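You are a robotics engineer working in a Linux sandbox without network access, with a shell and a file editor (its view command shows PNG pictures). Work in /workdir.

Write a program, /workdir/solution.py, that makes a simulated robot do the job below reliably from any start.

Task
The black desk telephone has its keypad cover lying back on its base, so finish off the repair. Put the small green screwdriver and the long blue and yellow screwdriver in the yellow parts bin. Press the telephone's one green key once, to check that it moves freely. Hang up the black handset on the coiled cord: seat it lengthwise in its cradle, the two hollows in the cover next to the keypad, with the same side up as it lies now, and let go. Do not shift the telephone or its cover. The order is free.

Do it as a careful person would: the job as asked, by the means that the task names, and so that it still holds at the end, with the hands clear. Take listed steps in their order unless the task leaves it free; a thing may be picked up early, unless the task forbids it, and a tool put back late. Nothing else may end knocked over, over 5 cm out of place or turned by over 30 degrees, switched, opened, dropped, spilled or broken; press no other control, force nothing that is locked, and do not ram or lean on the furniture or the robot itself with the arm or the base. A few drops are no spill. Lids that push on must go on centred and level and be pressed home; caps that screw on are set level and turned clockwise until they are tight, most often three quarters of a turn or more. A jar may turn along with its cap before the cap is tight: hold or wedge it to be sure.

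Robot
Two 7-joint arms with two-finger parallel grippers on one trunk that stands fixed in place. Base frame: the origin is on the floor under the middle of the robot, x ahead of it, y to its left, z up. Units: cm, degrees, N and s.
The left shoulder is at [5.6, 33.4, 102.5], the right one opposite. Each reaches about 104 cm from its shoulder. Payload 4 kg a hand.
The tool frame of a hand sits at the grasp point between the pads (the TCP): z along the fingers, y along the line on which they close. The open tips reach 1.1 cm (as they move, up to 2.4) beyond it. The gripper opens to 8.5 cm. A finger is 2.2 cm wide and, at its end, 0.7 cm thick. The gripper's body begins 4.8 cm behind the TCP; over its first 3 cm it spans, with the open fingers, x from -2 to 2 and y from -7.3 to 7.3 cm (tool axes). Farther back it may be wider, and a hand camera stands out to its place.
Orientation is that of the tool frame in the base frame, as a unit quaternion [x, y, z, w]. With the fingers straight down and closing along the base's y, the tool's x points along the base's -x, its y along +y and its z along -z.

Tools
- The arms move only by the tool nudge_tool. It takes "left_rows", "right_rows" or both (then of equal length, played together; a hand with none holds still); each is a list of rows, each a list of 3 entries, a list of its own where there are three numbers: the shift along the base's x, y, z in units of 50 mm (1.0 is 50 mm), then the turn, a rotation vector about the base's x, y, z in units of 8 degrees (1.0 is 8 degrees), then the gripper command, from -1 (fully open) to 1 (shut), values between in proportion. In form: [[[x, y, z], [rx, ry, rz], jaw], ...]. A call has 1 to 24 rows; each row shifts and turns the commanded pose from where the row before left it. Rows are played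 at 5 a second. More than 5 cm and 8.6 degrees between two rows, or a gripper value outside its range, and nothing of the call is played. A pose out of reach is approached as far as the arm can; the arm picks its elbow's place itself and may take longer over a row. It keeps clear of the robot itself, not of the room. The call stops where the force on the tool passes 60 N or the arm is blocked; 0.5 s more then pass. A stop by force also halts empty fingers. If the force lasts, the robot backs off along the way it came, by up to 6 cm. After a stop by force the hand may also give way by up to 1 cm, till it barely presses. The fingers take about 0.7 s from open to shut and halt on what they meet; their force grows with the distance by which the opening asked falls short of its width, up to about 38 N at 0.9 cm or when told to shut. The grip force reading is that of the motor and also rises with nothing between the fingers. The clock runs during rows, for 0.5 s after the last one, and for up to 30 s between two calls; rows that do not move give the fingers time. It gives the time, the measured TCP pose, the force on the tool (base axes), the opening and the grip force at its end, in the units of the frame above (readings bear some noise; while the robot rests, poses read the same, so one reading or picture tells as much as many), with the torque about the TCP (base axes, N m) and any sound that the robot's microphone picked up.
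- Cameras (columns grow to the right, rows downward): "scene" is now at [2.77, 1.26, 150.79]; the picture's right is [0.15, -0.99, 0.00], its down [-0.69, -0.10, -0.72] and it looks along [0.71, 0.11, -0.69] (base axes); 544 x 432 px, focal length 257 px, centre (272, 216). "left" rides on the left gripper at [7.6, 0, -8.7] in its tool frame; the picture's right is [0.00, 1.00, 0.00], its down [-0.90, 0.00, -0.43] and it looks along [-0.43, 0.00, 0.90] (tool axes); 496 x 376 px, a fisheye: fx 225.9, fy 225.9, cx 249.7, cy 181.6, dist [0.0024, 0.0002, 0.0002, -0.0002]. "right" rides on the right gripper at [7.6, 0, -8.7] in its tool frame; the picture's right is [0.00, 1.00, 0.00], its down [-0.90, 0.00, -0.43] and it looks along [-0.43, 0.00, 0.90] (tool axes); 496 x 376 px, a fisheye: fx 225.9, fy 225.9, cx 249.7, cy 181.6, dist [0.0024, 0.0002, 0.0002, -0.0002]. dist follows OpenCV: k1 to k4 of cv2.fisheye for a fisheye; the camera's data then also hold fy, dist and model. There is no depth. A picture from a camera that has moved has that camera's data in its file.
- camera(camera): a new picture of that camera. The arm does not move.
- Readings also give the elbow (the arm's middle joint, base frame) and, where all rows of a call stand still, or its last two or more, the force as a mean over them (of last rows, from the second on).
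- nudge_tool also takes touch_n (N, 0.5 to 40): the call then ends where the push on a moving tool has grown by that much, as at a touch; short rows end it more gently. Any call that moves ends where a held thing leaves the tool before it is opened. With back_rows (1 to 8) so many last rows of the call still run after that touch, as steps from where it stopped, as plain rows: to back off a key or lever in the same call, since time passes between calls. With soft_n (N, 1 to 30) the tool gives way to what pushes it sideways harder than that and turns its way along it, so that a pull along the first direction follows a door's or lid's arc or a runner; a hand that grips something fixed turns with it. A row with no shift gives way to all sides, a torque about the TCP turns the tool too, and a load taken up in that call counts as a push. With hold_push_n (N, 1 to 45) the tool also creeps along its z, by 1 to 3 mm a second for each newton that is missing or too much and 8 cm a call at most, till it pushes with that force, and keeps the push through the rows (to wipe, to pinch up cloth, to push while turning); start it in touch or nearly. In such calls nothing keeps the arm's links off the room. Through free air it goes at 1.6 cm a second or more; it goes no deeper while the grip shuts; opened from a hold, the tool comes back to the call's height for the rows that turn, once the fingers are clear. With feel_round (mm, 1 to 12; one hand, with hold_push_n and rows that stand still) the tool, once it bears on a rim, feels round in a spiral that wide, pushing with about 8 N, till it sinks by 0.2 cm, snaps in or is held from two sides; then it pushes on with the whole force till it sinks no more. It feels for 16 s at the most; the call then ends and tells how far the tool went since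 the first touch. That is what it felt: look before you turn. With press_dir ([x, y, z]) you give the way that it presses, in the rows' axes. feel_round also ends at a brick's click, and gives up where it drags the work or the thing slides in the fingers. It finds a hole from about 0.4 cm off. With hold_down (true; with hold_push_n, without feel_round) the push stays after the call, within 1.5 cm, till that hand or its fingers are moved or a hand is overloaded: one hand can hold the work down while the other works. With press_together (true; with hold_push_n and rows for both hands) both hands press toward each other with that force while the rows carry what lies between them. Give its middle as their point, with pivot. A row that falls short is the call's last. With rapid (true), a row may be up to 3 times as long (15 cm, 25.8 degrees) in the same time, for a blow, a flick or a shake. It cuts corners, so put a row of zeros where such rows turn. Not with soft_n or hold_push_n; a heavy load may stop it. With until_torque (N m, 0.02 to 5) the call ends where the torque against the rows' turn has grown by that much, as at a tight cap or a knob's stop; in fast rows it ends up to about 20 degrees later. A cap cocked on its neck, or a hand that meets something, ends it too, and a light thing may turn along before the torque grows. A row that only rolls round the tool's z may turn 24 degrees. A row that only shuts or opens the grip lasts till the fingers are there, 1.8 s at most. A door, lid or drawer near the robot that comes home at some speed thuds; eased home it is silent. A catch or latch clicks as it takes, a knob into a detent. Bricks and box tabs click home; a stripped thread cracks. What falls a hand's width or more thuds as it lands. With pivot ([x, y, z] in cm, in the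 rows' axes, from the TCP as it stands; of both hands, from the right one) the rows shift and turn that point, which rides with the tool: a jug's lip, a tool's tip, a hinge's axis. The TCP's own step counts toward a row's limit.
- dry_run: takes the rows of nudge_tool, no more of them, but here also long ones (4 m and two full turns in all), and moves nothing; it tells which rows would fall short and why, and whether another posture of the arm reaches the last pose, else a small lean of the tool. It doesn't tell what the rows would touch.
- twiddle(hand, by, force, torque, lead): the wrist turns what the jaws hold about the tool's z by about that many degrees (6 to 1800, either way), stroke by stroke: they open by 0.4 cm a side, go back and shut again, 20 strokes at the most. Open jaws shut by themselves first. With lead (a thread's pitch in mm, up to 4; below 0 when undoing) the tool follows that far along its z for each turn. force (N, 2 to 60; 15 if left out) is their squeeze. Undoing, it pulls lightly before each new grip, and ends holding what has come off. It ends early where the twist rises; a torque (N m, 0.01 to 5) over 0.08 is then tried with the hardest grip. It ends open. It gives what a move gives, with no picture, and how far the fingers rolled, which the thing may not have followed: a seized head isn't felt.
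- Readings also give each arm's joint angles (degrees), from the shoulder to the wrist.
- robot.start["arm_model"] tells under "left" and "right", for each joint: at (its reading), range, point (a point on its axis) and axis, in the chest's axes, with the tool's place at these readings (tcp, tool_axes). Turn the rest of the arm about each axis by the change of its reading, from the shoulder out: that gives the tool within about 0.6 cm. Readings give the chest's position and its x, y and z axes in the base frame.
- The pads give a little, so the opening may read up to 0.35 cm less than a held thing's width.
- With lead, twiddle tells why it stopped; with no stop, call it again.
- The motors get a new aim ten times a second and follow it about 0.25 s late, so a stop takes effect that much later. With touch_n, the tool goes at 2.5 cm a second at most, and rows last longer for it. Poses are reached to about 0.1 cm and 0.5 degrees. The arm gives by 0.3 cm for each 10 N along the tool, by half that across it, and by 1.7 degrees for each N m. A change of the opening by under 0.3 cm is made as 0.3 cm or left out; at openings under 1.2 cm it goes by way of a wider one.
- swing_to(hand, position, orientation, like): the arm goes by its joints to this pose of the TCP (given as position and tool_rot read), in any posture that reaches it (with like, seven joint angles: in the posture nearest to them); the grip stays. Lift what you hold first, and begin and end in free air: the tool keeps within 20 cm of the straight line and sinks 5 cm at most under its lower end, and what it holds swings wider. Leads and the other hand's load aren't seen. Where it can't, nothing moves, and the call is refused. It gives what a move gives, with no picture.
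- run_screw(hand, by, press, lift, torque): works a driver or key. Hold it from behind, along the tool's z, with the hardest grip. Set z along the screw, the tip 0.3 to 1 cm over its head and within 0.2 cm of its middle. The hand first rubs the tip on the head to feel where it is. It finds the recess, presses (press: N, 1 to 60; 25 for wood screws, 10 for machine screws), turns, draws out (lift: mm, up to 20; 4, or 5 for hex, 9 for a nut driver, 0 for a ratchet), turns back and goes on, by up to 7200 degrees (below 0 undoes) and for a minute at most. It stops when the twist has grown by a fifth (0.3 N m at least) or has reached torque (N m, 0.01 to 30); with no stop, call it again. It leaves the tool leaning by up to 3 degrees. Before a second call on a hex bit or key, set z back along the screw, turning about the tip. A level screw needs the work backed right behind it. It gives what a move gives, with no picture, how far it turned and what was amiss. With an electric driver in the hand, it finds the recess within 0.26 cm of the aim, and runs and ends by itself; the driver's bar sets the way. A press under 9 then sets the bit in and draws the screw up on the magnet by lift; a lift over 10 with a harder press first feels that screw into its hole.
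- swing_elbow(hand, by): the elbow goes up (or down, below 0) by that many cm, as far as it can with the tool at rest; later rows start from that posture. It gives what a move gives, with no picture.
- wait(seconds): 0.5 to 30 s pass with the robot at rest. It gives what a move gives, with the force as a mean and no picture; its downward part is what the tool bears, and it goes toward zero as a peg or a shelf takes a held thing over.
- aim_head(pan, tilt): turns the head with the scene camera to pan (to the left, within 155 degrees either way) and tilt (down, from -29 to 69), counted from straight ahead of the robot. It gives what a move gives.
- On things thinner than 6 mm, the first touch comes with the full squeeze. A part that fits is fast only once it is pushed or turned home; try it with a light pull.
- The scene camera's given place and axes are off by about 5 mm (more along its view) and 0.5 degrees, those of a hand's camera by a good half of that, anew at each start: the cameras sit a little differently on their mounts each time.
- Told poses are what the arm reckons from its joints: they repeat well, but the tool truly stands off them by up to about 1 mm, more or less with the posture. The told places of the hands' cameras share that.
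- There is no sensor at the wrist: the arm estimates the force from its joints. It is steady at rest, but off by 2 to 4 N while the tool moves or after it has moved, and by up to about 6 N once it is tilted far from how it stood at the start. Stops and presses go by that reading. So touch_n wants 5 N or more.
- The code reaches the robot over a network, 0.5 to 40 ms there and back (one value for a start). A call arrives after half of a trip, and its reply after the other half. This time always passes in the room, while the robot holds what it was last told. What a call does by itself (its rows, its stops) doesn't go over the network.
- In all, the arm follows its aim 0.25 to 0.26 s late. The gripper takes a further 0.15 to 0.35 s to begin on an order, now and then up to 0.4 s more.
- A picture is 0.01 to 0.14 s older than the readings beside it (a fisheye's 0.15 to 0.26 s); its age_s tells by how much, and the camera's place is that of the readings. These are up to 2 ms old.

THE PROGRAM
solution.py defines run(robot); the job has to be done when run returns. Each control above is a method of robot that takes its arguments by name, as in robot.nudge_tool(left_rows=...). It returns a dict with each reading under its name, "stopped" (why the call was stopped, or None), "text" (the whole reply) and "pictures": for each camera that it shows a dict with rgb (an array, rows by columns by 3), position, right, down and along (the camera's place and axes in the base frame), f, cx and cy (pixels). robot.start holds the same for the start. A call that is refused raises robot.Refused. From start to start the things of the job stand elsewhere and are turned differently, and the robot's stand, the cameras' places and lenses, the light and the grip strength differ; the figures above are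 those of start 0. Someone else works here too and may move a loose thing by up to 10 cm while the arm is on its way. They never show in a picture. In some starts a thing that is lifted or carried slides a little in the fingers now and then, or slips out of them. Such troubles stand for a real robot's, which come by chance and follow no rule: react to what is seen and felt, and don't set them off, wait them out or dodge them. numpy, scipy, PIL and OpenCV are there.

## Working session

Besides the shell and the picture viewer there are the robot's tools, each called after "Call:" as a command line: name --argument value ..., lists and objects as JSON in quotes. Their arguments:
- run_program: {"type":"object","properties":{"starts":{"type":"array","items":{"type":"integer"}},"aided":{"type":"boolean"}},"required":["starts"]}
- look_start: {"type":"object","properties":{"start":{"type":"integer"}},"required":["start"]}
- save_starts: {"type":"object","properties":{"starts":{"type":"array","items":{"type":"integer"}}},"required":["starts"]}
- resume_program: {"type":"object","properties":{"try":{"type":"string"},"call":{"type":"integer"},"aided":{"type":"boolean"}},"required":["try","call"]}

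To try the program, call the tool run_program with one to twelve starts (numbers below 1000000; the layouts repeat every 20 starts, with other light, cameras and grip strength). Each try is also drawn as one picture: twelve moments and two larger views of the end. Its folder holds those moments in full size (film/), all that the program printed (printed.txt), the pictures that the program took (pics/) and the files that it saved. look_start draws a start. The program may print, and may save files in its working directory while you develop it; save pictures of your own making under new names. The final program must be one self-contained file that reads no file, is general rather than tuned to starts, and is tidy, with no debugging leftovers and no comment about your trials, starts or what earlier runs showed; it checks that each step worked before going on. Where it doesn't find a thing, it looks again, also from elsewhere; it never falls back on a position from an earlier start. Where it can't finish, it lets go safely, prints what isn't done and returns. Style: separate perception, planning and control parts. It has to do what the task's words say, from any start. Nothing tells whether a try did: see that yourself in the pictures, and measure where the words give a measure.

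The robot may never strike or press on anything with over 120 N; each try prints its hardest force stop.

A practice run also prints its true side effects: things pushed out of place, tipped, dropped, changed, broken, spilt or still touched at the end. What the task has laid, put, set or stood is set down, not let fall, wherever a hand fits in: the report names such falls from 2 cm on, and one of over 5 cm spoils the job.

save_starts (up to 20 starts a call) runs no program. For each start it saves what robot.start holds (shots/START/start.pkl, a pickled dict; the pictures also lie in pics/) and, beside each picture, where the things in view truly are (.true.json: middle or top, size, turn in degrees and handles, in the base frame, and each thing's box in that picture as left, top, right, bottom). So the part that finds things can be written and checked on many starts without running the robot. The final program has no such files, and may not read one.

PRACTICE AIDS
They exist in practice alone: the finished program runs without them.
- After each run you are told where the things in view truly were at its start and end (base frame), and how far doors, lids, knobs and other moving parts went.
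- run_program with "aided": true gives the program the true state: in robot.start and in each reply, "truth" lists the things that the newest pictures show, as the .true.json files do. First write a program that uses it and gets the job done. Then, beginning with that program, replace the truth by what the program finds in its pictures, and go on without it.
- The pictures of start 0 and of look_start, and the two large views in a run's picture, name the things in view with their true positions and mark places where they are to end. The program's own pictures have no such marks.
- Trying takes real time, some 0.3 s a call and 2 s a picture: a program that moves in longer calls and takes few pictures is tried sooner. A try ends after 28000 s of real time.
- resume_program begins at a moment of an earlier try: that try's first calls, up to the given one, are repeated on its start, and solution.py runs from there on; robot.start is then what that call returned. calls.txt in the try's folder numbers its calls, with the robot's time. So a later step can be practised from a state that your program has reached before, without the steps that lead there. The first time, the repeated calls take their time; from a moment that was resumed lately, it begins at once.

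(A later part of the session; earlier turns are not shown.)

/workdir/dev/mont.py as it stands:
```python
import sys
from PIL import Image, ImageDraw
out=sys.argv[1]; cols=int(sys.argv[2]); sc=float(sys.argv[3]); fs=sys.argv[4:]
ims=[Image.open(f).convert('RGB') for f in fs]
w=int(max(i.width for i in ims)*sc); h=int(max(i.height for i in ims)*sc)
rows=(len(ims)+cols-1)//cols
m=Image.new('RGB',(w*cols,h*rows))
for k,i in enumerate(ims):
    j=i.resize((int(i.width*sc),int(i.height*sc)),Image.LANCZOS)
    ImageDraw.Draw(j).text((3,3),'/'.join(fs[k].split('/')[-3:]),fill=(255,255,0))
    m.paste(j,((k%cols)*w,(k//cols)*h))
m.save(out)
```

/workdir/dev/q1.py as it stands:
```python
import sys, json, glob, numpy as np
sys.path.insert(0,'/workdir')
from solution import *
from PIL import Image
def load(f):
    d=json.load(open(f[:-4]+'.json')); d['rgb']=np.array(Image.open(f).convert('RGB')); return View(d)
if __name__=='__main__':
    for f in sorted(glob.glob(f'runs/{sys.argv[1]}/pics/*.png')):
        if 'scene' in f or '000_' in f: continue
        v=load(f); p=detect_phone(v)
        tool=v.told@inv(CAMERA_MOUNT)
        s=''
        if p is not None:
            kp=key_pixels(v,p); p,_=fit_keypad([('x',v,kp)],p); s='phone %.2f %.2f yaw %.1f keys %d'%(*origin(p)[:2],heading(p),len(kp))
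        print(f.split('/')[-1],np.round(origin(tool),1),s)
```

```bash
cd /workdir && cut -c1-220 runs/043_start12/log.txt | sed -n 150,300p; cat runs/043_start12/printed.txt | tail -20; python dev/q1.py 043_start12
```

```text
      > refine left green screwdriver Grasp('left', -2.2, 180, 0) open 3.0 cost 0.48 tool (57.46 4.30 77.43|yaw -41.3 pitch -0.0)
        #84 camera left
          locate green screwdriver (55.87 5.74 75.63|yaw 139.1 pitch 3.0)
          locate parts bin (60.54 22.34 75.00|yaw -44.8 pitch -0.0)
      < refine Grasp('left', -2.2, 180, 0) open 3.0 cost 0.47 tool (57.53 4.30 77.43|yaw -40.9 pitch -0.0)
      #85 nudge_tool L t=227 rows 3 at [57.49, 4.27, 95.13] F [-1.0, -0.7, 0.3] w 2.95 j3 -0
      #86 nudge_tool L t=229 rows 6 at [57.46, 4.35, 85.38] F [-1.3, -1.2, -0.9] w 2.95 j3 -0 | green [-2.3, -0.0, 9.8] span 2.1
      > refine left green screwdriver Grasp('left', -2.2, 180, 0) open 3.0 cost 0.47 tool (57.53 4.30 77.43|yaw -40.9 pitch -0.0)
        #88 camera left
          locate green screwdriver (55.80 5.73 75.63|yaw 140.1 pitch 3.0)
          locate parts bin (60.54 22.34 75.00|yaw -44.8 pitch -0.0)
      < refine Grasp('left', -2.2, 180, 0) open 3.0 cost 0.50 tool (57.49 4.32 77.43|yaw -39.9 pitch -0.0)
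      #89 nudge_tool L t=234 rows 1 at [57.46, 4.34, 85.41] F [-0.9, -1.1, 0.2] w 2.95 j3 -0 | green [-2.3, -0.1, 9.8] span 2.1
    < hover_over Grasp('left', -2.2, 180, 0) open 3.0 cost 0.50 tool (57.49 4.32 77.43|yaw -39.9 pitch -0.0)
    > close_on green screwdriver Grasp('left', -2.2, 180, 0) open 3.0 cost 0.50 tool (57.49 4.32 77.43|yaw -39.9 pitch -0.0)
      > feel_toward (57.49 4.32 77.38|yaw -39.9 pitch -0.0)
        #90 nudge_tool L t=238 rows 21 at [57.45, 4.38, 77.34] F [-0.7, -1.8, 0.9] w 2.95 j3 -0 | green [-2.3, -0.1, 1.7] span 2.1
      < feel_toward 0.08
      #92 camera left
      #93 nudge_tool L t=240 rows 1 at [57.47, 4.37, 77.34] F [-0.8, -1.7, 1.0] w 2.95 j3 -0 | green [-2.3, -0.0, 1.7] span 2.1
      #94 nudge_tool L t=242 rows 3 at [57.48, 4.34, 77.44] F [-0.6, -1.6, 3.1] w 1.53 j3 -0 | green [-2.4, -0.1, 1.8] span 2.1
    < close_on True
    #95 nudge_tool L t=244 rows 7 at [57.44, 4.4, 85.39] F [-1.3, -1.1, 0.2] w 1.53 j3 -1 | green [-2.4, -0.1, 1.8] span 2.1
  > lower_into_bin 3.50
    > look_at_load
      #97 camera left
        fit_held [0.1s] told (55.75 5.81 83.56|yaw 140.2 pitch 2.8) fitted (55.81 5.79 83.56|yaw 139.8 pitch 2.8) rel (-0.05 -0.02 0.00|yaw -0.4 pitch -0.0) fit 0.97
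    < look_at_load View
      into_bin Placement(0.55 tool (57.38 21.37 78.34|yaw 80.4 pitch -0.2) thing (56.54 19.34 76.60|yaw -100.8 pitch 3.0))
    > carry (57.38 21.37 92.14|yaw 80.4 pitch -0.2)
      #98 nudge_tool L t=246 rows 4 at [57.47, 4.4, 90.63] F [-0.4, -0.6, 1.6] w 1.53 j3 -1 | green [-2.4, -0.1, 1.7] span 2.1
      #99 nudge_tool L t=250 rows 18 at [57.39, 16.97, 91.66] F [-0.8, -1.1, 0.1] w 1.53 j3 21 | green [-2.5, -0.0, 2.0] span 2.3
      #100 swing_elbow L t=252 at [57.4, 17.0, 91.67] F [-0.2, -0.5, -0.5] w 1.53 j3 7 | green [-2.5, -0.0, 1.9] span 2.3
      #101 nudge_tool L t=254 rows 8 at [57.38, 21.4, 92.03] F [-0.4, -1.9, 0.1] w 1.53 j3 15 | green [-2.4, -0.0, 1.9] span 2.6
    > look_at_load
      #103 camera left
        fit_held [0.1s] told (56.56 19.39 90.30|yaw -100.3 pitch 2.7) fitted (56.53 19.19 90.29|yaw -99.0 pitch 3.0) rel (0.20 0.01 0.00|yaw 1.4 pitch -0.0) fit 0.95
    < look_at_load View
      locate parts bin (60.48 22.39 75.00|yaw -45.4 pitch -0.0)
      into_bin Placement(0.68 tool (57.44 21.58 78.34|yaw 78.4 pitch 0.2) thing (56.50 19.38 76.60|yaw -101.4 pitch 3.0))
    > carry (57.44 21.58 92.14|yaw 78.4 pitch 0.2)
      #104 nudge_tool L t=256 rows 1 at [57.45, 21.69, 92.09] F [-0.1, -1.3, -1.0] w 1.53 j3 15 | green [-2.4, -0.1, 1.9] span 2.6
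    > feel_toward (57.44 21.58 86.34|yaw 78.4 pitch 0.2)
      #105 nudge_tool L t=260 rows 16 at [57.44, 21.68, 86.23] F [-0.4, -0.8, -0.3] w 1.53 j3 15 | green [-2.4, -0.1, 1.9] span 2.6
    < feel_toward 0.15
    > feel_toward (57.44 21.58 86.34|yaw 78.4 pitch 0.2)
    < feel_toward 0.15
    > feel_toward (57.44 21.58 78.34|yaw 78.4 pitch 0.2)
      #106 nudge_tool L t=264 rows 21 at [57.46, 21.63, 78.2] F [-0.7, -1.9, 0.3] w 1.53 j3 14 | green [-2.5, -0.1, 1.9] span 2.6
    < feel_toward 0.15
    > let_go
      #107 nudge_tool L t=266 rows 3 at [57.44, 21.64, 78.25] F [-1.3, -1.9, -0.3] w 3.21 j3 14 | green [-2.3, -0.1, 2.4] span 2.1
      #108 nudge_tool L t=270 rows 16 at [57.46, 21.69, 96.36] F [-1.2, -1.8, -0.2] w 3.21 j3 16
      #109 nudge_tool L t=272 rows 3 at [57.46, 21.67, 96.3] F [-1.1, -1.3, 0.4] w 8.53 j3 16
  < lower_into_bin True
  > check_bin
    #110 swing_to L t=277 at [57.6, 22.92, 99.88] F [-0.5, -1.8, 0.1] w 8.53 j3 -1
    #112 camera left
      locate parts bin (60.41 22.29 75.00|yaw -45.0 pitch -0.0)
      locate blue screwdriver None
      locate green screwdriver (56.34 19.72 75.93|yaw -102.0 pitch 3.0)
      in bin ['green screwdriver']
#113 swing_to L t=284 at [25.96, 26.05, 117.99] F [-0.7, -0.8, 0.9] w 8.53 j3 -1
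case green screwdriver back -1 180
Done.
cpu 37 s
011_left.png [ 57.3 -15.3  95.5] phone 57.81 -13.36 yaw -45.2 keys 17
015_left.png [ 55.7 -18.6  95.4] phone 58.36 -12.85 yaw -45.2 keys 17
019_left.png [ 55.3 -15.8 103.5] phone 58.28 -13.30 yaw -45.2 keys 15
024_right.png [ 55.2 -15.7  95.5] phone 57.94 -12.76 yaw -45.2 keys 17
028_right.png [ 56.7 -20.7  95.5] phone 57.91 -13.00 yaw -45.3 keys 17
032_right.png [ 54.7 -18.5 103.5] phone 57.87 -12.83 yaw -45.3 keys 17
036_right.png [57.4 19.9 99.9] 
039_right.png [68.7  8.5 95.5] 
045_left.png [71.1  9.9 95.3] 
050_left.png [71.   9.9 85.5] 
055_left.png [71.1 10.  77.5] 
061_left.png [71.  10.  85.5] 
086_right.png [58.3 20.4 99.9] 
089_right.png [64.6 -6.1 95.4] phone 57.78 -12.88 yaw -45.3 keys 16
103_right.png [54.9  3.6 95.5] 
108_left.png [57.5  4.2 95.1] phone 54.90 -11.32 yaw -9.1 keys 16
112_left.png [57.5  4.2 85.4] 
117_left.png [57.5  4.2 77.3] 
122_left.png [57.5  4.3 85.3] 
129_left.png [57.5 21.5 92. ] 
140_left.png [57.7 22.9 99.9] 
```

View /workdir/runs/043_start12/film.png

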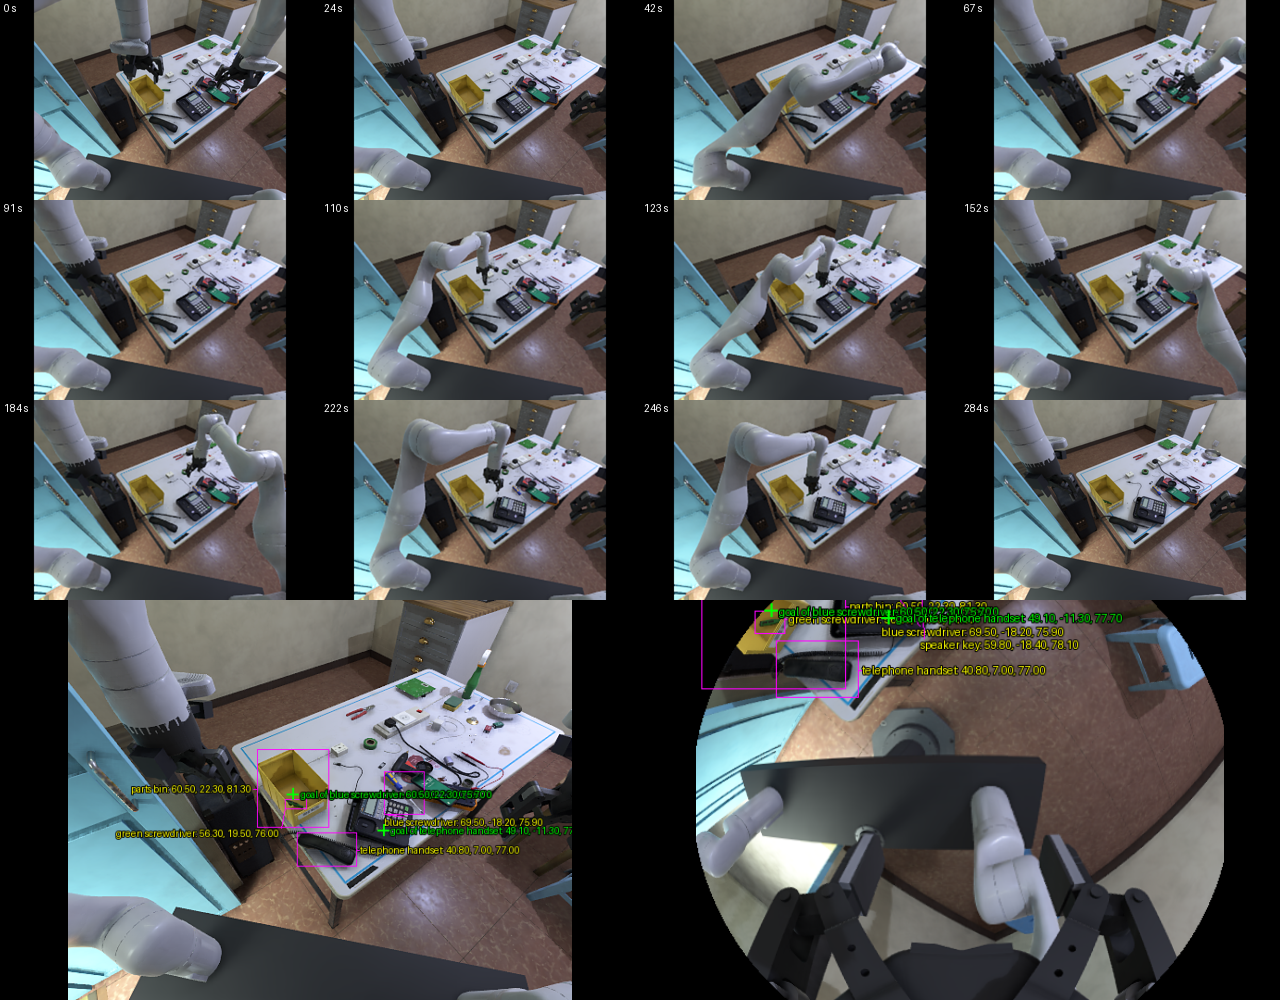

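```bash
cd /workdir && python dev/mont.py /tmp/m12.png 2 2 runs/043_start12/pics/089_right.png runs/043_start12/pics/103_right.png runs/043_start12/pics/108_left.png runs/043_start12/pics/039_right.png; ls runs/043_start12/pics runs/043_start12/film
```

```text
runs/043_start12/film:
00_0s.png
01_24s.png
02_42s.png
03_67s.png
04_91s.png
05_110s.png
06_123s.png
07_152s.png
08_184s.png
09_222s.png
10_246s.png
11_284s.png

runs/043_start12/pics:
000_left.json
000_left.png
000_right.json
000_right.png
000_scene.json
000_scene.png
007_scene.json
007_scene.png
011_left.json
011_left.png
015_left.json
015_left.png
019_left.json
019_left.png
024_right.json
024_right.png
028_right.json
028_right.png
032_right.json
032_right.png
036_right.json
036_right.png
039_right.json
039_right.png
045_left.json
045_left.png
050_left.json
050_left.png
055_left.json
055_left.png
061_left.json
061_left.png
086_right.json
086_right.png
089_right.json
089_right.png
103_right.json
103_right.png
108_left.json
108_left.png
112_left.json
112_left.png
117_left.json
117_left.png
122_left.json
122_left.png
129_left.json
129_left.png
140_left.json
140_left.png
```

View /tmp/m12.png

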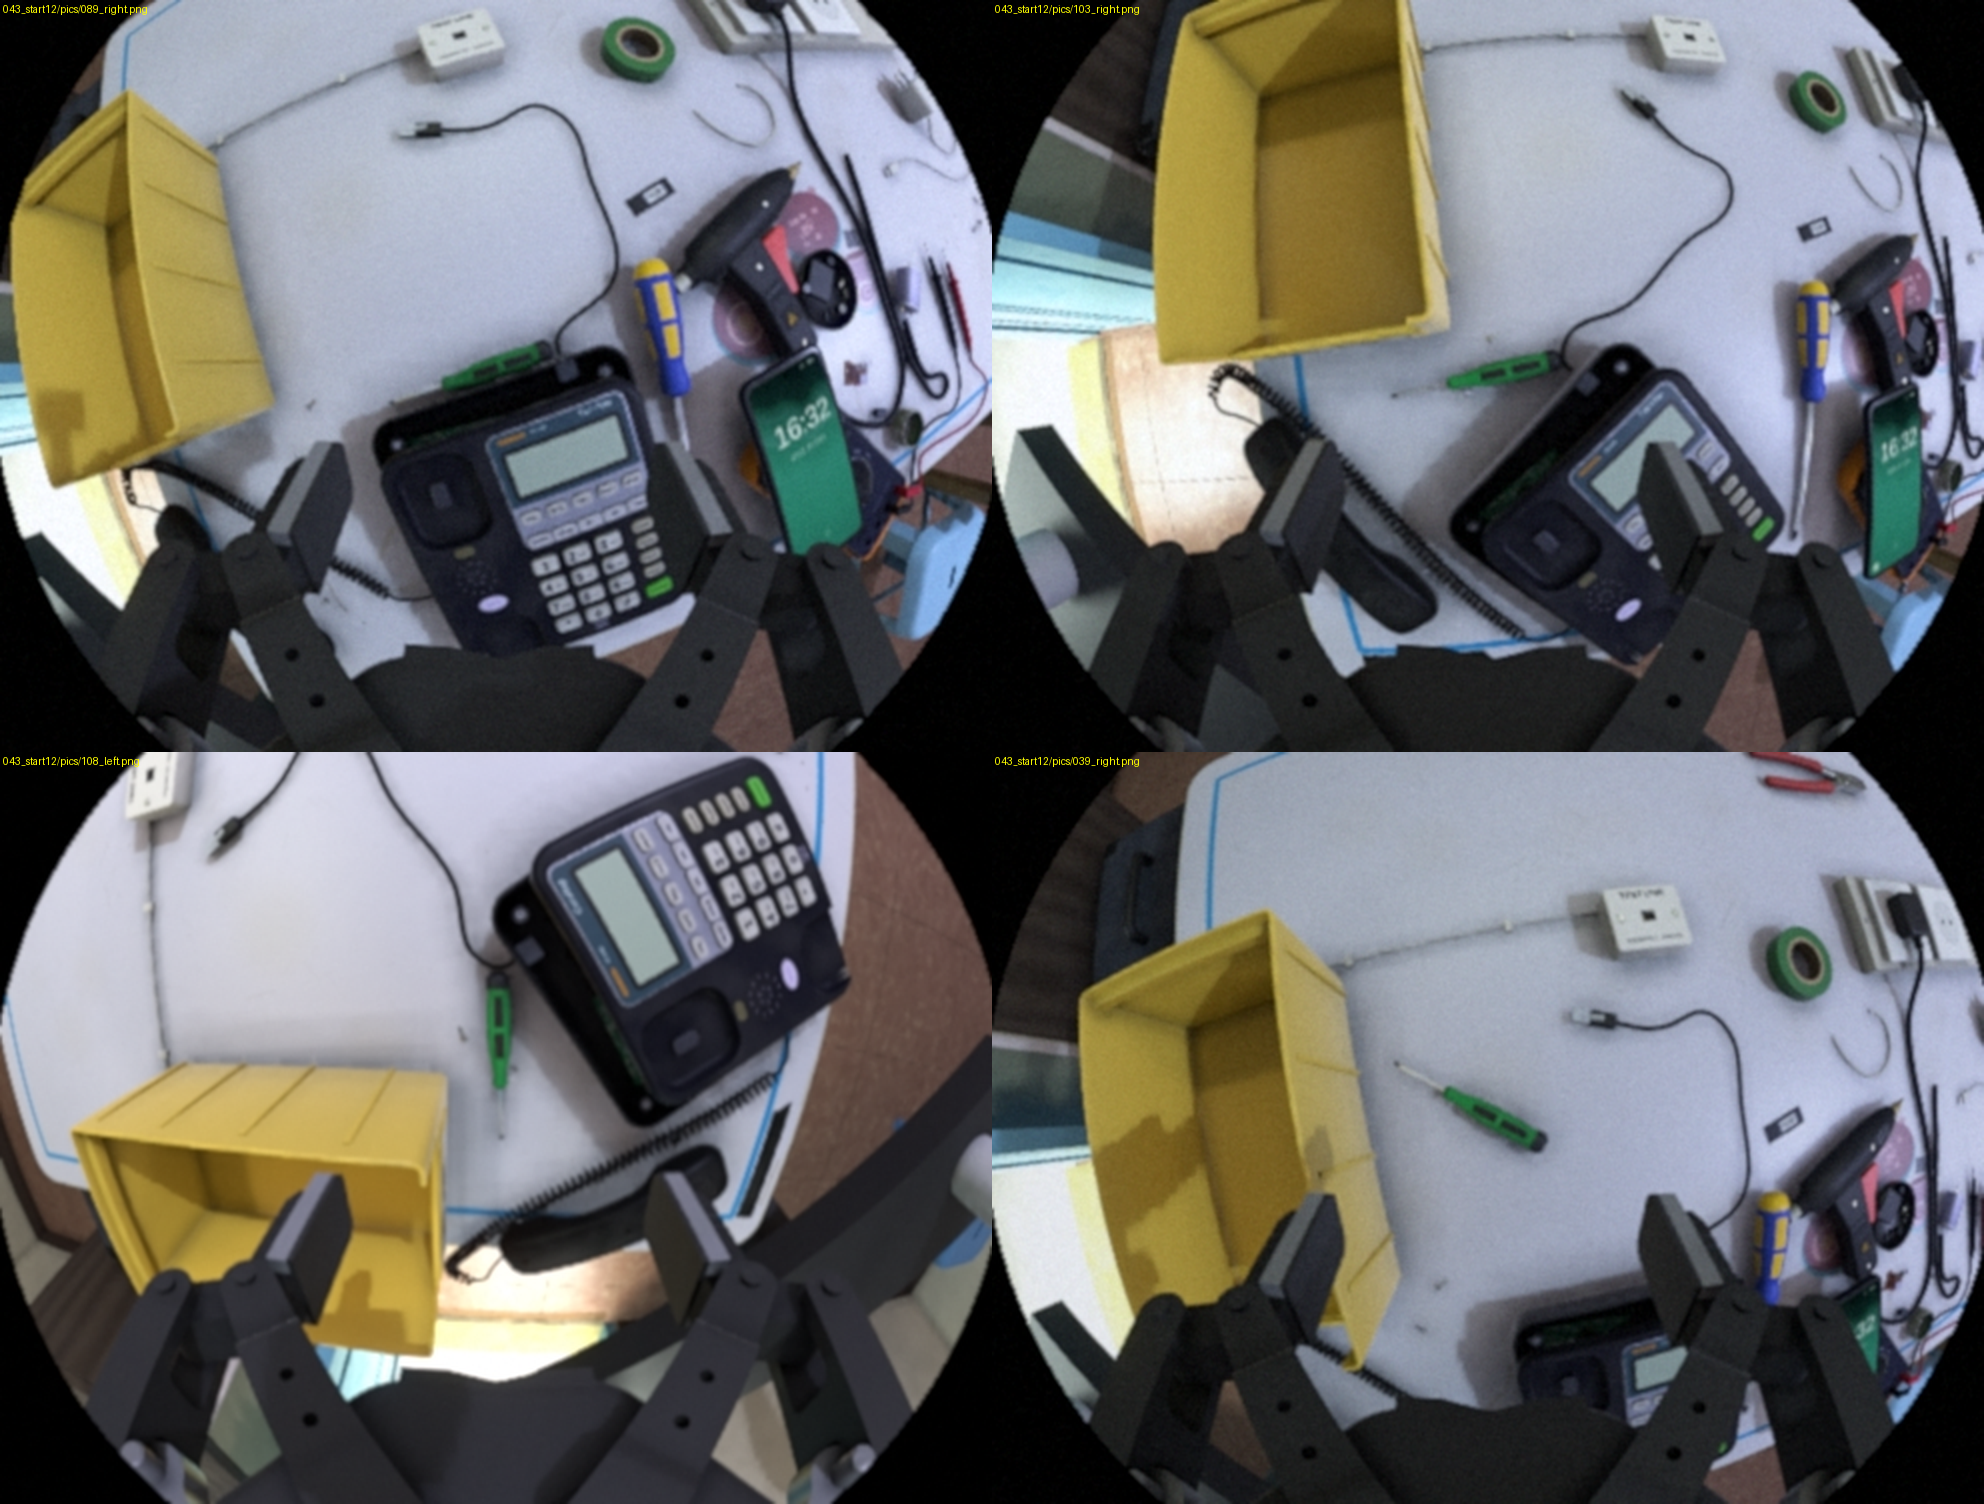

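```bash
cd /workdir && cat src/d_planning.py
```

```text
# ======================================================================================
# Planning: pure geometry, from the poses of things to poses of the hands
# ======================================================================================

APPROACH = 8.0  # from this height a hand goes straight down onto the table
OVER_RIM = BIN.HEIGHT + 1.3  # and from this one into the bin
SWING_LEVEL = TABLE + 19.0  # empty hands travel above this
RELEASE_GAP, NARROW_GAP = 1.6, 0.8  # by how much the fingers open to let go, in the open and in a tight place
DEEPEST_BITE = 1.5
SHARES = np.linspace(0.0, 1.0, 5)  # of a way along the table, at which it is checked


def penalty(margin, wanted, least=0.0):
    """0 for an ample margin, rising to 1 at the least one and infinite below that."""
    return np.where(margin < least, np.inf, np.clip((wanted - margin) / (wanted - least), 0, None) ** 2)


def lowest(poses, points):
    return (poses[..., 2, :3] @ points.T).min(-1) + poses[..., 2, 3]


class Reach:
    """An arm's postures with the elbow at its highest."""
    UPPER_ARM, FOREARM, HAND, LONGEST = 42.08, 31.43, 30.95, 72.8

    def __init__(self, side, shoulder):
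        self.side, self.shoulder = side, np.asarray(shoulder, float)

    def solve(self, tool):
        """The joint angles as for a right arm, and the distance from shoulder to wrist."""
        wrist = origin(tool) - self.HAND * tool[..., :3, 2] - self.shoulder
        distance = norm(wrist, axis=-1)
        azimuth = np.degrees(np.arctan2(wrist[..., 1], wrist[..., 0]))
        bend = np.arccos(np.clip((distance ** 2 - self.UPPER_ARM ** 2 - self.FOREARM ** 2)
                                 / (2 * self.UPPER_ARM * self.FOREARM), -1, 1))
        lift = np.arccos(wrist[..., 2] / distance) - np.arctan2(
            self.FOREARM * np.sin(bend), self.UPPER_ARM + self.FOREARM * np.cos(bend))
        rest = turn("y", -np.degrees(lift + bend)) @ turn("z", -azimuth) @ tool @ turn("z", 180.0)
        wrist_angles = (-np.arctan2(rest[..., 1, 2], rest[..., 0, 2]), np.arccos(np.clip(rest[..., 2, 2], -1, 1)),
                        -np.arctan2(rest[..., 2, 1], -rest[..., 2, 0]))
        return np.degrees(np.stack([np.radians(azimuth), lift, 0 * lift, bend, *wrist_angles], -1)), distance

    def joints(self, tool):
        sign = 1 if self.side == "right" else -1
        return self.solve(tool)[0] * (sign, 1, sign, 1, sign, 1, sign)

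    def strain(self, tool):
        """How near the poses are to the arm's limits; infinite beyond them."""
        joints, distance = self.solve(tool)
        inward = joints[..., 0] * (1 if self.side == "right" else -1)
        return (penalty(self.LONGEST - distance, 2.0) + penalty(distance - 35.0, 5.0) + penalty(58.0 - inward, 8.0)
                + penalty(113.0 - joints[..., 5], 6.0) + penalty(joints[..., 5] - 20.0, 15.0)
                + penalty(100.0 - np.abs(joints[..., 4]), 20.0) + penalty(166.0 - np.abs(joints[..., 6]), 15.0))

    def strain_from_above(self, tool, height=APPROACH):
        return np.maximum(self.strain(tool), self.strain(shift(z=height) @ tool))

    def outward(self, point):
        return np.degrees(np.arctan2(point[1] - self.shoulder[1], point[0] - self.shoulder[0]))

    def raised(self, tool, level=SWING_LEVEL, points=hand_points(WIDE_OPEN)):
        """The pose above a tool pose at which the points clear a level, leaning as the reach calls for."""
        leans = np.arange(-20.0, 41.0, 2.0)
        frame = shift(*origin(tool)) @ turn("z", self.outward(origin(tool)))
        options = frame @ turn("y", -leans) @ inv(frame) @ tool
        options = shift(z=np.maximum(level - lowest(options, points), 0)) @ options
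        excess = np.maximum(self.solve(options)[1] - self.LONGEST, 0)
        return options[np.argmin(np.minimum(self.strain(options), 8.0) + excess + np.abs(leans) / 20)]

    def tilt_and_spin(self, tool):
        """An orientation as a tilt from the vertical and a spin that counts the wrist's winding."""
        across = np.cross((0, 0, -1), tool[:3, 2])
        tilt = across / max(norm(across), 1e-9) * np.arccos(np.clip(-tool[2, 2], -1, 1))
        spin = heading(Rotation.from_rotvec(-tilt).as_matrix() @ tool[:3, :3])
        wound = self.solve(tool)[0][[0, 4, 6]].sum()
        return np.r_[np.degrees(tilt), wound + wrapped(spin - wound)]

    def path(self, start, goal, step):
        """Poses on a straight line, eased at both ends and turning the way the wrist can go."""
        a, b = (np.r_[origin(pose), self.tilt_and_spin(pose)] for pose in (start, goal))
        if apart(start, goal)[1] < 20:
            b[6] = a[6] + wrapped(b[6] - a[6])
        strides = max(norm(b[:3] - a[:3]) / step, (norm(b[3:6] - a[3:6]) + abs(b[6] - a[6])) / 7.0)
        shares = np.linspace(0, 1, int(1.3 * strides) + 2)
        shares -= 0.3 * np.sin(2 * np.pi * shares) / (2 * np.pi)
        return np.array([twist(v[:6]) @ tool_pose((0, 0, 0), v[6]) for v in a + np.outer(shares, b - a)])


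class Obstacles:
    """What stands on the table: the known things as boxes, and the clutter; of the bin, it may be the inside."""

    def __init__(self, scene, *left_out, inside_bin=False, clutter_weight=1.0):
        self.firm, self.light = [], []
        for solid, pose in scene.poses.items():
            for low, high in () if solid in left_out else BIN.walls if solid is BIN and inside_bin else solid.boxes:
                box = (inv(pose @ shift(*np.add(low, high) / 2)), np.subtract(high, low) / 2)
                (self.light if isinstance(solid, Screwdriver) else self.firm).append(box)
        self.clutter, self.clutter_weight = scene.clutter, clutter_weight

    def gap(self, points, boxes=None):
        """The least distance to the boxes, for each set of points."""
        least = np.full(points.shape[:-2], np.inf)
        for frame, size in self.firm + self.light if boxes is None else boxes:
            beyond = np.abs(mapped(frame, points)) - size
            distance = norm(np.maximum(beyond, 0), axis=-1) + np.minimum(beyond.max(-1), 0)
            least = np.minimum(least, distance.min(-1))
        return least

    def let_slide(self, shape, ways):
        """Whether a thing gets along each way, a row of poses, without being pressed against a firm thing."""
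        balls = np.vstack(shape.parts)
        room = (self.gap(mapped(ways, balls[:, :3])[..., None, :], self.firm) - balls[:, 3]).min(-1)
        return room.min(-1) >= np.minimum(room[..., 0] - 0.1, 0.4)

    def cost(self, points):
        """Infinite where the points touch a firm thing; a screwdriver or the clutter may be brushed at a price.

        That price grows with the height, for a tall thing is easily tipped.
        """
        price = self.clutter_weight * np.interp(points[..., 2] - TABLE, (1.5, 3.0), (0.15, 1.5))
        return (2 * penalty(self.gap(points, self.firm), 1.0, 0.1)
                + 4 * penalty(self.gap(points, self.light), 1.0, -1.5)
                + (price * penalty(self.clutter.gap(points), 1.2)).sum(-1))


# ---- looking and pressing ----


def plan_view(reaches, parked, target, obstacles, distance=30.0, swivel=0.0):
    """A hand and a pose, above the swing level, from which its camera looks steeply down at a point."""
    best = (np.inf, None, None)
    around, lean, roll = combinations(np.arange(-90, 91, 15), np.arange(10, 71, 5), np.arange(-30, 31, 10))
    for reach in reaches:
        cameras = tool_pose(target, reach.outward(target) + around, lean, roll) @ CAMERA_MOUNT
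        cameras[:, :3, 3] = target - distance * cameras[:, :3, 2]
        tools = cameras @ inv(CAMERA_MOUNT)
        tools[:, 2, 3] += np.maximum(SWING_LEVEL - lowest(tools, hand_points(WIDE_OPEN)), 0)
        sight_lines = np.linspace(target + (0, 0, 1), origin(tools @ CAMERA_MOUNT), 12, axis=1)
        slant = np.degrees(np.arccos(np.clip(-cameras[:, 2, 2], -1, 1)))
        cost = (reach.strain(tools) + (slant / 25) ** 2 + np.abs(around - swivel) / 45 + np.abs(roll) / 100
                + np.clip(3.0 - obstacles.gap(sight_lines), 0, 6) + 0.6 * (reach.side in parked))
        if cost.min() < best[0]:
            best = (cost.min(), reach.side, tools[np.argmin(cost)])
    return best[1:]


def plan_search(scene, solid):
    """Spots to look at for a thing: where it was last seen, then from there outward over the bench."""
    fixed = [origin(scene.poses[thing])[:2] for thing in (PHONE, BIN) if thing in scene.poses]
    middle = np.mean(fixed, 0) if fixed else np.array(WORK_AREA[:2])
    spots = [middle + offset for offset in itertools.product((0, 17, -17), repeat=2)]
    if solid in scene.poses:
        last = middle_of(solid, scene.poses[solid])[:2]
        spots = [last] + sorted(spots, key=lambda spot: norm(spot - last))
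    return [np.r_[spot, TABLE] for spot in spots]


def plan_press(phone, reaches, obstacles):
    """A hand and its pose, in the green key's frame, with one corner of the shut fingertips on that key."""
    yaw, lean, roll = combinations(np.arange(0, 360, 15), (20, -20), (20, -20))
    tools = tool_pose((0, 0, 0), yaw, lean, roll)
    tips = np.stack(combinations(np.linspace(-1.1, 1.1, 15), np.linspace(-0.75, 0.75, 11), finger_reach(0)), -1)
    tips = mapped(tools, tips)
    corner = tips[np.arange(len(tools)), tips[..., 2].argmin(1)]
    tools, tips = shift(*-corner.T) @ tools, tips - corner[:, None]

    # The rest of the fingertips must stay above the cover and well above the other keys.
    keys = PHONE.KEYS - (*PHONE.KEYS[0, :2], 0, 0)
    beyond = (np.abs(tips[..., None, :2] - keys[:, :2]) - keys[:, 2:] / 2).max(-1)
    over_cover = np.where(beyond[..., 0] > 0, tips[..., 2], np.inf).min(1)
    over_keys = np.where(beyond[..., 1:].min(-1) < 0.3, tips[..., 2], np.inf).min(1)
    cost = penalty(over_cover, 0.35, 0.1) + 2 * penalty(over_keys, 2.5 * PHONE.KEY_TRAVEL, PHONE.KEY_TRAVEL)

    placed = phone @ PHONE.GREEN_KEY @ tools
    cost += obstacles.cost(mapped(placed, hand_points(0.0)))
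    costs = np.array([cost + reach.strain_from_above(placed) + reach.solve(placed)[1] / 100 for reach in reaches])
    hand, best = np.unravel_index(np.argmin(costs), costs.shape)
    return (reaches[hand].side, tools[best]) if np.isfinite(costs.min()) else (None, None)


# ---- taking ----


def lowered(tools, opening, floor, most):
    """The poses moved along the fingers till the hand meets the floor at this opening, but no further than most."""
    room = (lowest(tools, hand_points(opening)) - floor) / -tools[..., 2, 2]
    return tools @ shift(z=np.minimum(room, most))


def entering(tools, width, opening, floor):
    """The poses at which fingers at this opening come as far down as they can of what they will when shut."""
    return lowered(tools, opening, floor, finger_reach(width) - finger_reach(opening))


def higher_pad(tools, opening):
    """How far down the higher of the two pads comes."""
    corners = mapped(tools, mirrored(finger_outline(opening)[:1]))[..., 2]
    return np.maximum(corners[..., :2].min(-1), corners[..., 2:].min(-1))


@dataclass
class Grasp:
    """A way to take a thing; hold is the thing's pose in the tool's frame once the fingers are shut on width."""
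    side: str
    tool: np.ndarray
    opening: float
    width: float
    floor: float
    hold: np.ndarray
    style: tuple
    cost: float

    @property
    def on_shaft(self):
        return self.width < 1.0

    def entering(self, opening):
        return entering(self.tool, self.width, opening, self.floor)


# Pairs of how far the hand stands off the thing's middle, and the gap at the nearer pad.
PLAIN_FIT = [(0.0, 0.7)]
WIDE_FITS = [(0.0, 1.3), (0.0, 0.8)]
TIGHT_FITS = PLAIN_FIT + [(0.0, 0.4)] + [(off * sign, 0.45) for off in (0.6, 1.2, 1.8, 2.4, 3.0) for sign in (1, -1)]


def plan_grasps(shape, pose, reaches, obstacles, fits, rolls=(0, 4, -4, 8, -8, 14, -14), rise=APPROACH):
    """The best grasp of each style (hand, place on the thing, camera's side, lean)."""
    best, floor = {}, origin(pose)[2] - shape.rest_height
    flip, lean, roll = combinations((0, 180), np.arange(-42, 43, 6), rolls)
    along = turn("z", heading(pose))
    tilted = along @ turn("x", roll) @ turn("z", flip) @ tool_pose((0, 0, 0), 0, lean)
    for (grip, width), (off, slack) in itertools.product(shape.grips.items(), fits):
        opening = width + 2 * (abs(off) + slack)
        *_, pushed = way = shift(*np.outer(off * along[:3, 1], SHARES)) @ pose
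        if opening > WIDE_OPEN or (off and not obstacles.let_slide(shape, way)):
            continue
        spot = origin(pushed @ shift(grip))
        tips_on_spot = shift(*spot) @ tilted @ shift(z=-finger_reach(width))
        tools = lowered(tips_on_spot, width + 0.6, floor, DEEPEST_BITE)
        entries = entering(tools, width, opening, floor)
        bite = (inv(tips_on_spot) @ tools)[:, 2, 3] + 0.6 * np.abs(np.tan(np.radians(lean)))
        cost = (3 * penalty(bite, 1.2, 0.1) + penalty(spot[2] - higher_pad(entries, opening), 0.2, -0.4)
                + 0.27 * abs(grip - next(iter(shape.grips))) / shape.width + 5 * penalty(width, 1.5)
                + 0.4 * (lean / 30) ** 2 + 0.1 * (roll / 10) ** 2 + 0.4 * abs(off) + (fits[0][1] - slack))
        strains = [reach.strain_from_above(tools, rise) for reach in reaches]
        usable = np.isfinite(cost + np.min(strains, 0))
        closing = np.linspace(opening, width, 1 + int(opening - width))
        cost[usable] += np.max([obstacles.cost(mapped(entering(tools[usable], width, gap, floor), hand_points(gap)))
                                for gap in closing], 0)
        for reach, strain in zip(reaches, strains):
            for k in np.flatnonzero(np.isfinite(cost + strain)):
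                style = (reach.side, grip, int(flip[k]), int(lean[k]))
                if style not in best or cost[k] + strain[k] < best[style].cost:
                    best[style] = Grasp(reach.side, tools[k], opening, width, floor, inv(tools[k]) @ pushed,
                                        style, cost[k] + strain[k])
    return list(best.values())


def plan_taking(scene, shape, reaches):
    """The grasps for a thing where it lies now."""
    pose = scene.poses[shape]
    if scene.in_bin(shape):
        walls = Obstacles(scene, shape, inside_bin=True)
        return plan_grasps(shape, pose, reaches, walls, TIGHT_FITS[:6], np.arange(-24, 25, 2), OVER_RIM)
    if shape is HANDSET:
        # The fingertips stay above the small things around the handset.
        obstacles = Obstacles(scene, shape, PHONE if scene.on_phone(shape) else None, clutter_weight=0.0)
        return plan_grasps(shape, pose, reaches, obstacles, WIDE_FITS, (0,))
    return plan_grasps(shape, pose, reaches, Obstacles(scene, shape), TIGHT_FITS)


def cramped(scene, shape, poses, obstacles):
    """The cost of a screwdriver lying in each pose: for being close to other things, or to the table's edge."""
    rods, radii = mapped(poses, shape.rod[:, :3]), shape.rod[:, 3]
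    room = np.minimum(scene.clutter.gap(rods + (0, 0, 1.5)), obstacles.gap(rods[..., None, :])) - radii
    return 2 * penalty(room, 1.0 + 1.5 * radii, -1.5).sum(1) + 4 * (~scene.over_table(rods)).mean(1)


def cost_of_taking(shape, pose, reaches, obstacles):
    lying = shape.lying(*origin(pose)[:2], heading(pose))
    return min((grasp.cost for grasp in plan_grasps(shape, lying, reaches, obstacles, PLAIN_FIT)), default=np.inf)


def cheapest_of_each(groups, cost):
    """For each group, the index of its member with the least cost, if that is finite."""
    return [np.argmin(np.where(groups == group, cost, np.inf)) for group in np.unique(groups[np.isfinite(cost)])]


def plan_drag(scene, shape, grasp, reach):
    """Where to draw a screwdriver that lies under something or is only held by its shaft; None if it can be lifted."""
    obstacles, radii, taken = Obstacles(scene, shape), shape.rod[:, 3], grasp.tool @ grasp.hold
    overhung = scene.clutter.gap(mapped(taken, shape.rod[:, :3]) + (0, 0, 2.5)) < np.minimum(radii + 0.2, 1.0)
    if scene.in_bin(shape) or not (overhung.any() or grasp.on_shaft):
        return None
    x, y, yaw = combinations(np.arange(-12.0, 12.1, 2.0), np.arange(-5.0, 5.1, 0.5), np.arange(-24, 25, 4))
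    frame = shift(*origin(grasp.tool)) @ turn("z", heading(taken))
    ways = (frame @ shift(np.outer(x, SHARES), np.outer(y, SHARES), 0.3) @ turn("z", np.outer(yaw, SHARES))
            @ inv(frame) @ grasp.tool)
    tools, things = ways[:, -1], ways[:, -1] @ grasp.hold
    off_things = obstacles.gap(mapped(things, shape.rod[:, :3])[..., None, :]) - radii
    cost = (cramped(scene, shape, things, obstacles) + penalty(off_things.min(1), 1.0, 0.2)
            + reach.strain_from_above(tools) + 0.1 * np.hypot(x, y) + 0.01 * np.abs(yaw))
    cost[~obstacles.let_slide(shape, ways @ grasp.hold)] = np.inf
    usable = np.isfinite(cost)
    cost[usable] += obstacles.cost(mapped(ways[usable, 2::2], hand_points(grasp.width + NARROW_GAP))).max(1)
    best = min(cheapest_of_each(x, cost), default=None,
               key=lambda k: cost[k] + 2 * min(cost_of_taking(shape, things[k], [reach], obstacles), 8.0))
    return grasp.tool if best is None else tools[best]


@dataclass
class Push:
    """A stroke of the shut fingertips from a pose, which shifts a screwdriver as much as the hand."""
    cost: float = np.inf
    side: str = None
    start: np.ndarray = None
    stroke: np.ndarray = None


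def plan_push(scene, shape, reaches):
    """The best push, on either end of its handle, that gets a screwdriver to where fingers fit around it."""
    pose, obstacles, hand = scene.poses[shape], Obstacles(scene, shape), hand_points(0.0)
    length, veer = combinations(np.outer((1, -1), np.arange(5.0, 18.0, 3.0)), np.arange(-6, 7, 2))
    along = turn("z", heading(pose) + veer)[:, None]
    ways = along @ shift(np.outer(length, SHARES)) @ inv(along)
    cost = cramped(scene, shape, ways[:, -1] @ pose, obstacles) + 0.2 * np.abs(length) + 0.4 * np.abs(veer)
    cost[~obstacles.let_slide(shape, ways @ pose)] = np.inf

    # The fingertips' lower edge starts behind the cap, or over the shaft in front of the handle.
    (rear, *_), (front, *_) = shape.boxes[0]
    behind, in_front = mapped(pose, [(rear - 1.5, 0.0, -0.4), (front + 1.5, 0.0, shape.shaft[0, 3] + 0.1)])
    yaw, lean, roll, aside = combinations((90, -90), np.arange(-36, 37, 6), np.arange(-24, 25, 8), (-0.7, 0.0, 0.7))
    tips = tool_pose((0, 0, 0), heading(pose) + yaw, lean, roll) @ shift(aside, 0.0, -finger_reach(0.0))
    best = Push()
    for k in cheapest_of_each(length, cost):
        starts = shift(*(behind if length[k] > 0 else in_front)) @ tips
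        lift = np.maximum(TABLE + 0.1 - lowest(starts, hand), 0.75 * np.abs(np.sin(np.radians(roll))))
        tools = ways[k][:, None] @ shift(z=lift) @ starts
        totals = (cost[k] + 2 * cost_of_taking(shape, ways[k, -1] @ pose, reaches, obstacles) + 4 * lift
                  + obstacles.cost(mapped(tools, hand)).max(0) + np.abs(aside) + 0.4 * (lean / 30) ** 2)
        for reach in reaches:
            strained = totals + reach.strain_from_above(tools).max(0)
            if strained.min() < best.cost:
                best = Push(strained.min(), reach.side, tools[0, np.argmin(strained)], ways[k, -1])
    return best


def choose_grasp(grasps, onward_cost):
    """The grasp that is cheapest together with what follows it, and that total."""
    best, least = None, np.inf
    for grasp in sorted(grasps, key=lambda grasp: grasp.cost):
        if grasp.cost < least and (total := grasp.cost + onward_cost(grasp)) < least:
            best, least = grasp, total
    return best, least


# ---- carrying and laying down ----


def way_up(scene, shape, pose):
    """The shift that lifts a lying thing clear; in the bin, it has to pass the ledge of the back wall."""
    if not scene.over(BIN, middle_of(shape, pose)):
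        return shift(z=APPROACH)
    bin_pose, balls = scene.poses[BIN], np.vstack(shape.parts)
    overhang = (mapped(inv(bin_pose) @ pose, balls[:, :3])[:, 1] + balls[:, 3]).max() - BIN.LEDGE_Y
    return shift(*(-max(overhang + 0.7, 0.0) * bin_pose[:3, 1])) @ shift(z=OVER_RIM)


def plan_carry(reach, start, goal, points, obstacles):
    """The lowest way from start to goal on which the points of hand and load pass over everything."""
    for level in TABLE + np.arange(Clutter.HEIGHT + 1.0, OVER_RIM + 3.0, 0.5):
        ends = [pose if lowest(pose, points) > level else reach.raised(pose, level, points) for pose in (start, goal)]
        poses = reach.path(*ends, 2.5)
        poses[:, 2, 3] += np.maximum(level - lowest(poses, points), 0)
        if obstacles.gap(mapped(poses, points)).min() > 1.0:
            break
    return poses


def laid_down(shape, grasp, yaw, roll, floor):
    """Poses of a held screwdriver and of the tool, as low over a floor as the opening hand allows, and costs."""
    upright = grasp.hold @ turn("x", np.degrees(np.arctan2(grasp.hold[2, 1], -grasp.hold[2, 2])))
    things = shape.lying(0, 0, yaw, floor) @ turn("x", roll)
    tools = things @ inv(upright)
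    hand = np.vstack([hand_points(grasp.width), hand_points(grasp.width + RELEASE_GAP)])
    drop = np.maximum(floor + 0.15 - lowest(tools, hand), 0.1)
    return shift(z=drop) @ things, shift(z=drop) @ tools, penalty(1.3 - drop, 1.1) + 0.2 * (roll / 20) ** 2


@dataclass
class Placement:
    """Where the tool lets go of a thing, where that then lies, and from where the tool comes down."""
    cost: float = np.inf
    tool: np.ndarray = None
    thing: np.ndarray = None
    above: np.ndarray = None


def plan_into_bin(scene, shape, grasp, reach, near=None):
    """The best placement in the bin, clear of its walls and, as far as may be, of the other screwdriver."""
    bin_pose, other = scene.poses[BIN], GREEN if shape is BLUE else BLUE
    yaw, roll = combinations(np.arange(0, 360, 4), np.arange(-30, 31, 5))
    things, tools, cost = laid_down(shape, grasp, yaw, roll, BIN.FLOOR)
    rod, hand = shape.rod, hand_points(grasp.width + RELEASE_GAP)
    radius = np.r_[rod[:, 3], np.zeros(len(hand))]
    x, y, z = np.moveaxis(np.concatenate([mapped(things, rod[:, :3]), mapped(tools, hand)], 1), -1, 0)

    # The range of shifts in the bin's frame that keep the screwdriver and the hand off the walls.
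    inside, wall = z < OVER_RIM, BIN.INNER_X + 0.02 * z - radius
    left, right = np.where(inside, -wall - x, -np.inf).max(1), np.where(inside, wall - x, np.inf).min(1)
    behind_front = inside & ((z < BIN.FRONT_HEIGHT + 1.0) | (np.abs(x + (left + right)[:, None] / 2) > 4.0))
    front = np.where(behind_front, radius - BIN.INNER_Y - y, -np.inf).max(1)
    back = np.where(inside, np.where(radius > 0, BIN.INNER_Y - radius, BIN.LEDGE_Y) - y, np.inf).min(1)
    spare_x, spare_y = np.minimum((right - left) / 2, 1.2), np.minimum((back - front) / 2, 1.2)
    cost = cost + 3 * penalty(spare_x, 1.0, 0.2) + 3 * penalty(spare_y, 0.9, 0.2)

    k, share_x, share_y = combinations(np.flatnonzero(np.isfinite(cost)), (0, 0.5, 1), (0, 0.5, 1))
    if not len(k):
        return Placement()
    spots = shift((left + spare_x)[k] + share_x * (right - left - 2 * spare_x)[k],
                  (front + spare_y)[k] + share_y * (back - front - 2 * spare_y)[k])
    things, tools = bin_pose @ spots @ things[k], bin_pose @ spots @ tools[k]
    cost = cost[k] + reach.strain_from_above(tools, OVER_RIM)
    if scene.in_bin(other):
        fingertips = mirrored(finger_outline(grasp.width + RELEASE_GAP)[1:2])
        low = np.concatenate([mapped(things, rod[:, :3]), mapped(tools, fingertips)], 1)
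        centres, radii = mapped(scene.poses[other], other.rod[:, :3]), other.rod[:, 3]
        gaps = norm(low[:, :, None, :2] - centres[:, :2], axis=-1).min(1) - radii
        cost += (3 * (0.3 + radii) * penalty(gaps, 1.8, -1.5)).max(1)
    elif shape is GREEN:
        # The long screwdriver will need the middle of the bin.
        off_middle = norm((mapped(things, rod[:, :3]) - origin(bin_pose))[..., :2], axis=-1) - rod[:, 3]
        cost += 1.5 * penalty(off_middle.min(1), 4.5, -1.0)
    if near is not None:
        cost += 0.03 * norm(origin(tools) - origin(near), axis=1) + 0.6 * rotation_of(inv(near) @ tools).magnitude()
    best = np.argmin(cost)
    return Placement(cost[best], tools[best], things[best], way_up(scene, shape, things[best]) @ tools[best])


def plan_onto_table(scene, shape, grasp, reach, onward_cost):
    """The best placement on the bare table near the bin, counting what it costs to go on from there."""
    obstacles, anchor = Obstacles(scene), origin(scene.poses[BIN]) * (1, 1, 0)
    yaw, roll = combinations(np.arange(0, 360, 15), (0, 10, -10, 20, -20))
    things, tools, cost = laid_down(shape, grasp, yaw, roll, TABLE)
    spots = plane_grid(shift(*anchor[:2]), 36.0, 2.0).reshape(-1, 3)
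    spots = spots[(scene.clutter.room(spots) > 1.0) & scene.over_table(spots)]
    spot, k = combinations(np.arange(len(spots)), np.flatnonzero(np.isfinite(cost)))
    things, tools = shift(*spots[spot].T) @ things[k], shift(*spots[spot].T) @ tools[k]
    handles, shafts = mapped(things, shape.body[::4, :3]), mapped(things, shape.shaft[::4, :3])
    cost = (cost[k] + reach.strain_from_above(tools) + 0.02 * norm(spots[spot] - anchor, axis=1)
            + penalty((scene.clutter.room(handles) * scene.over_table(handles)).min(1), 4.0, 2.0)
            + penalty(scene.clutter.room(shafts).min(1), 1.5, 0.2))
    best = Placement()
    for way in np.unique(yaw):
        options = np.flatnonzero((yaw[k] == way) & np.isfinite(cost))
        if not len(options):
            continue
        points = np.concatenate([mapped(things[options], shape.edges),
                                 mapped(tools[options], hand_points(grasp.width + RELEASE_GAP))], 1)
        totals = cost[options] + obstacles.cost(points) + 2 * penalty(obstacles.gap(points), 3.0, 1.0)
        option, total = options[np.argmin(totals)], totals.min()
        lying = shape.lying(*origin(things[option])[:2], way)
        if total < best.cost and (total := total + onward_cost(lying)) < best.cost:
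            best = Placement(total, tools[option], lying, shift(z=APPROACH) @ tools[option])
    return best


def plan_onto_cradle(grasp, reach, phone, obstacles):
    """The handset's placement; its cord's end has to swing round on the side away from the keys."""
    thing = phone @ PHONE.CRADLE
    tool = thing @ inv(grasp.hold)
    spin = reach.tilt_and_spin(tool)[3] - reach.tilt_and_spin(grasp.tool)[3]
    proper_spin = heading(PHONE.CRADLE) - heading(inv(phone) @ grasp.tool @ grasp.hold)
    hand = mapped(tool, hand_points(grasp.width + RELEASE_GAP))
    cost = reach.strain_from_above(tool) + obstacles.cost(hand) + 10.0 * (abs(spin - proper_spin) > 180.0)
    return Placement(cost, tool, thing, shift(z=APPROACH) @ tool)
```

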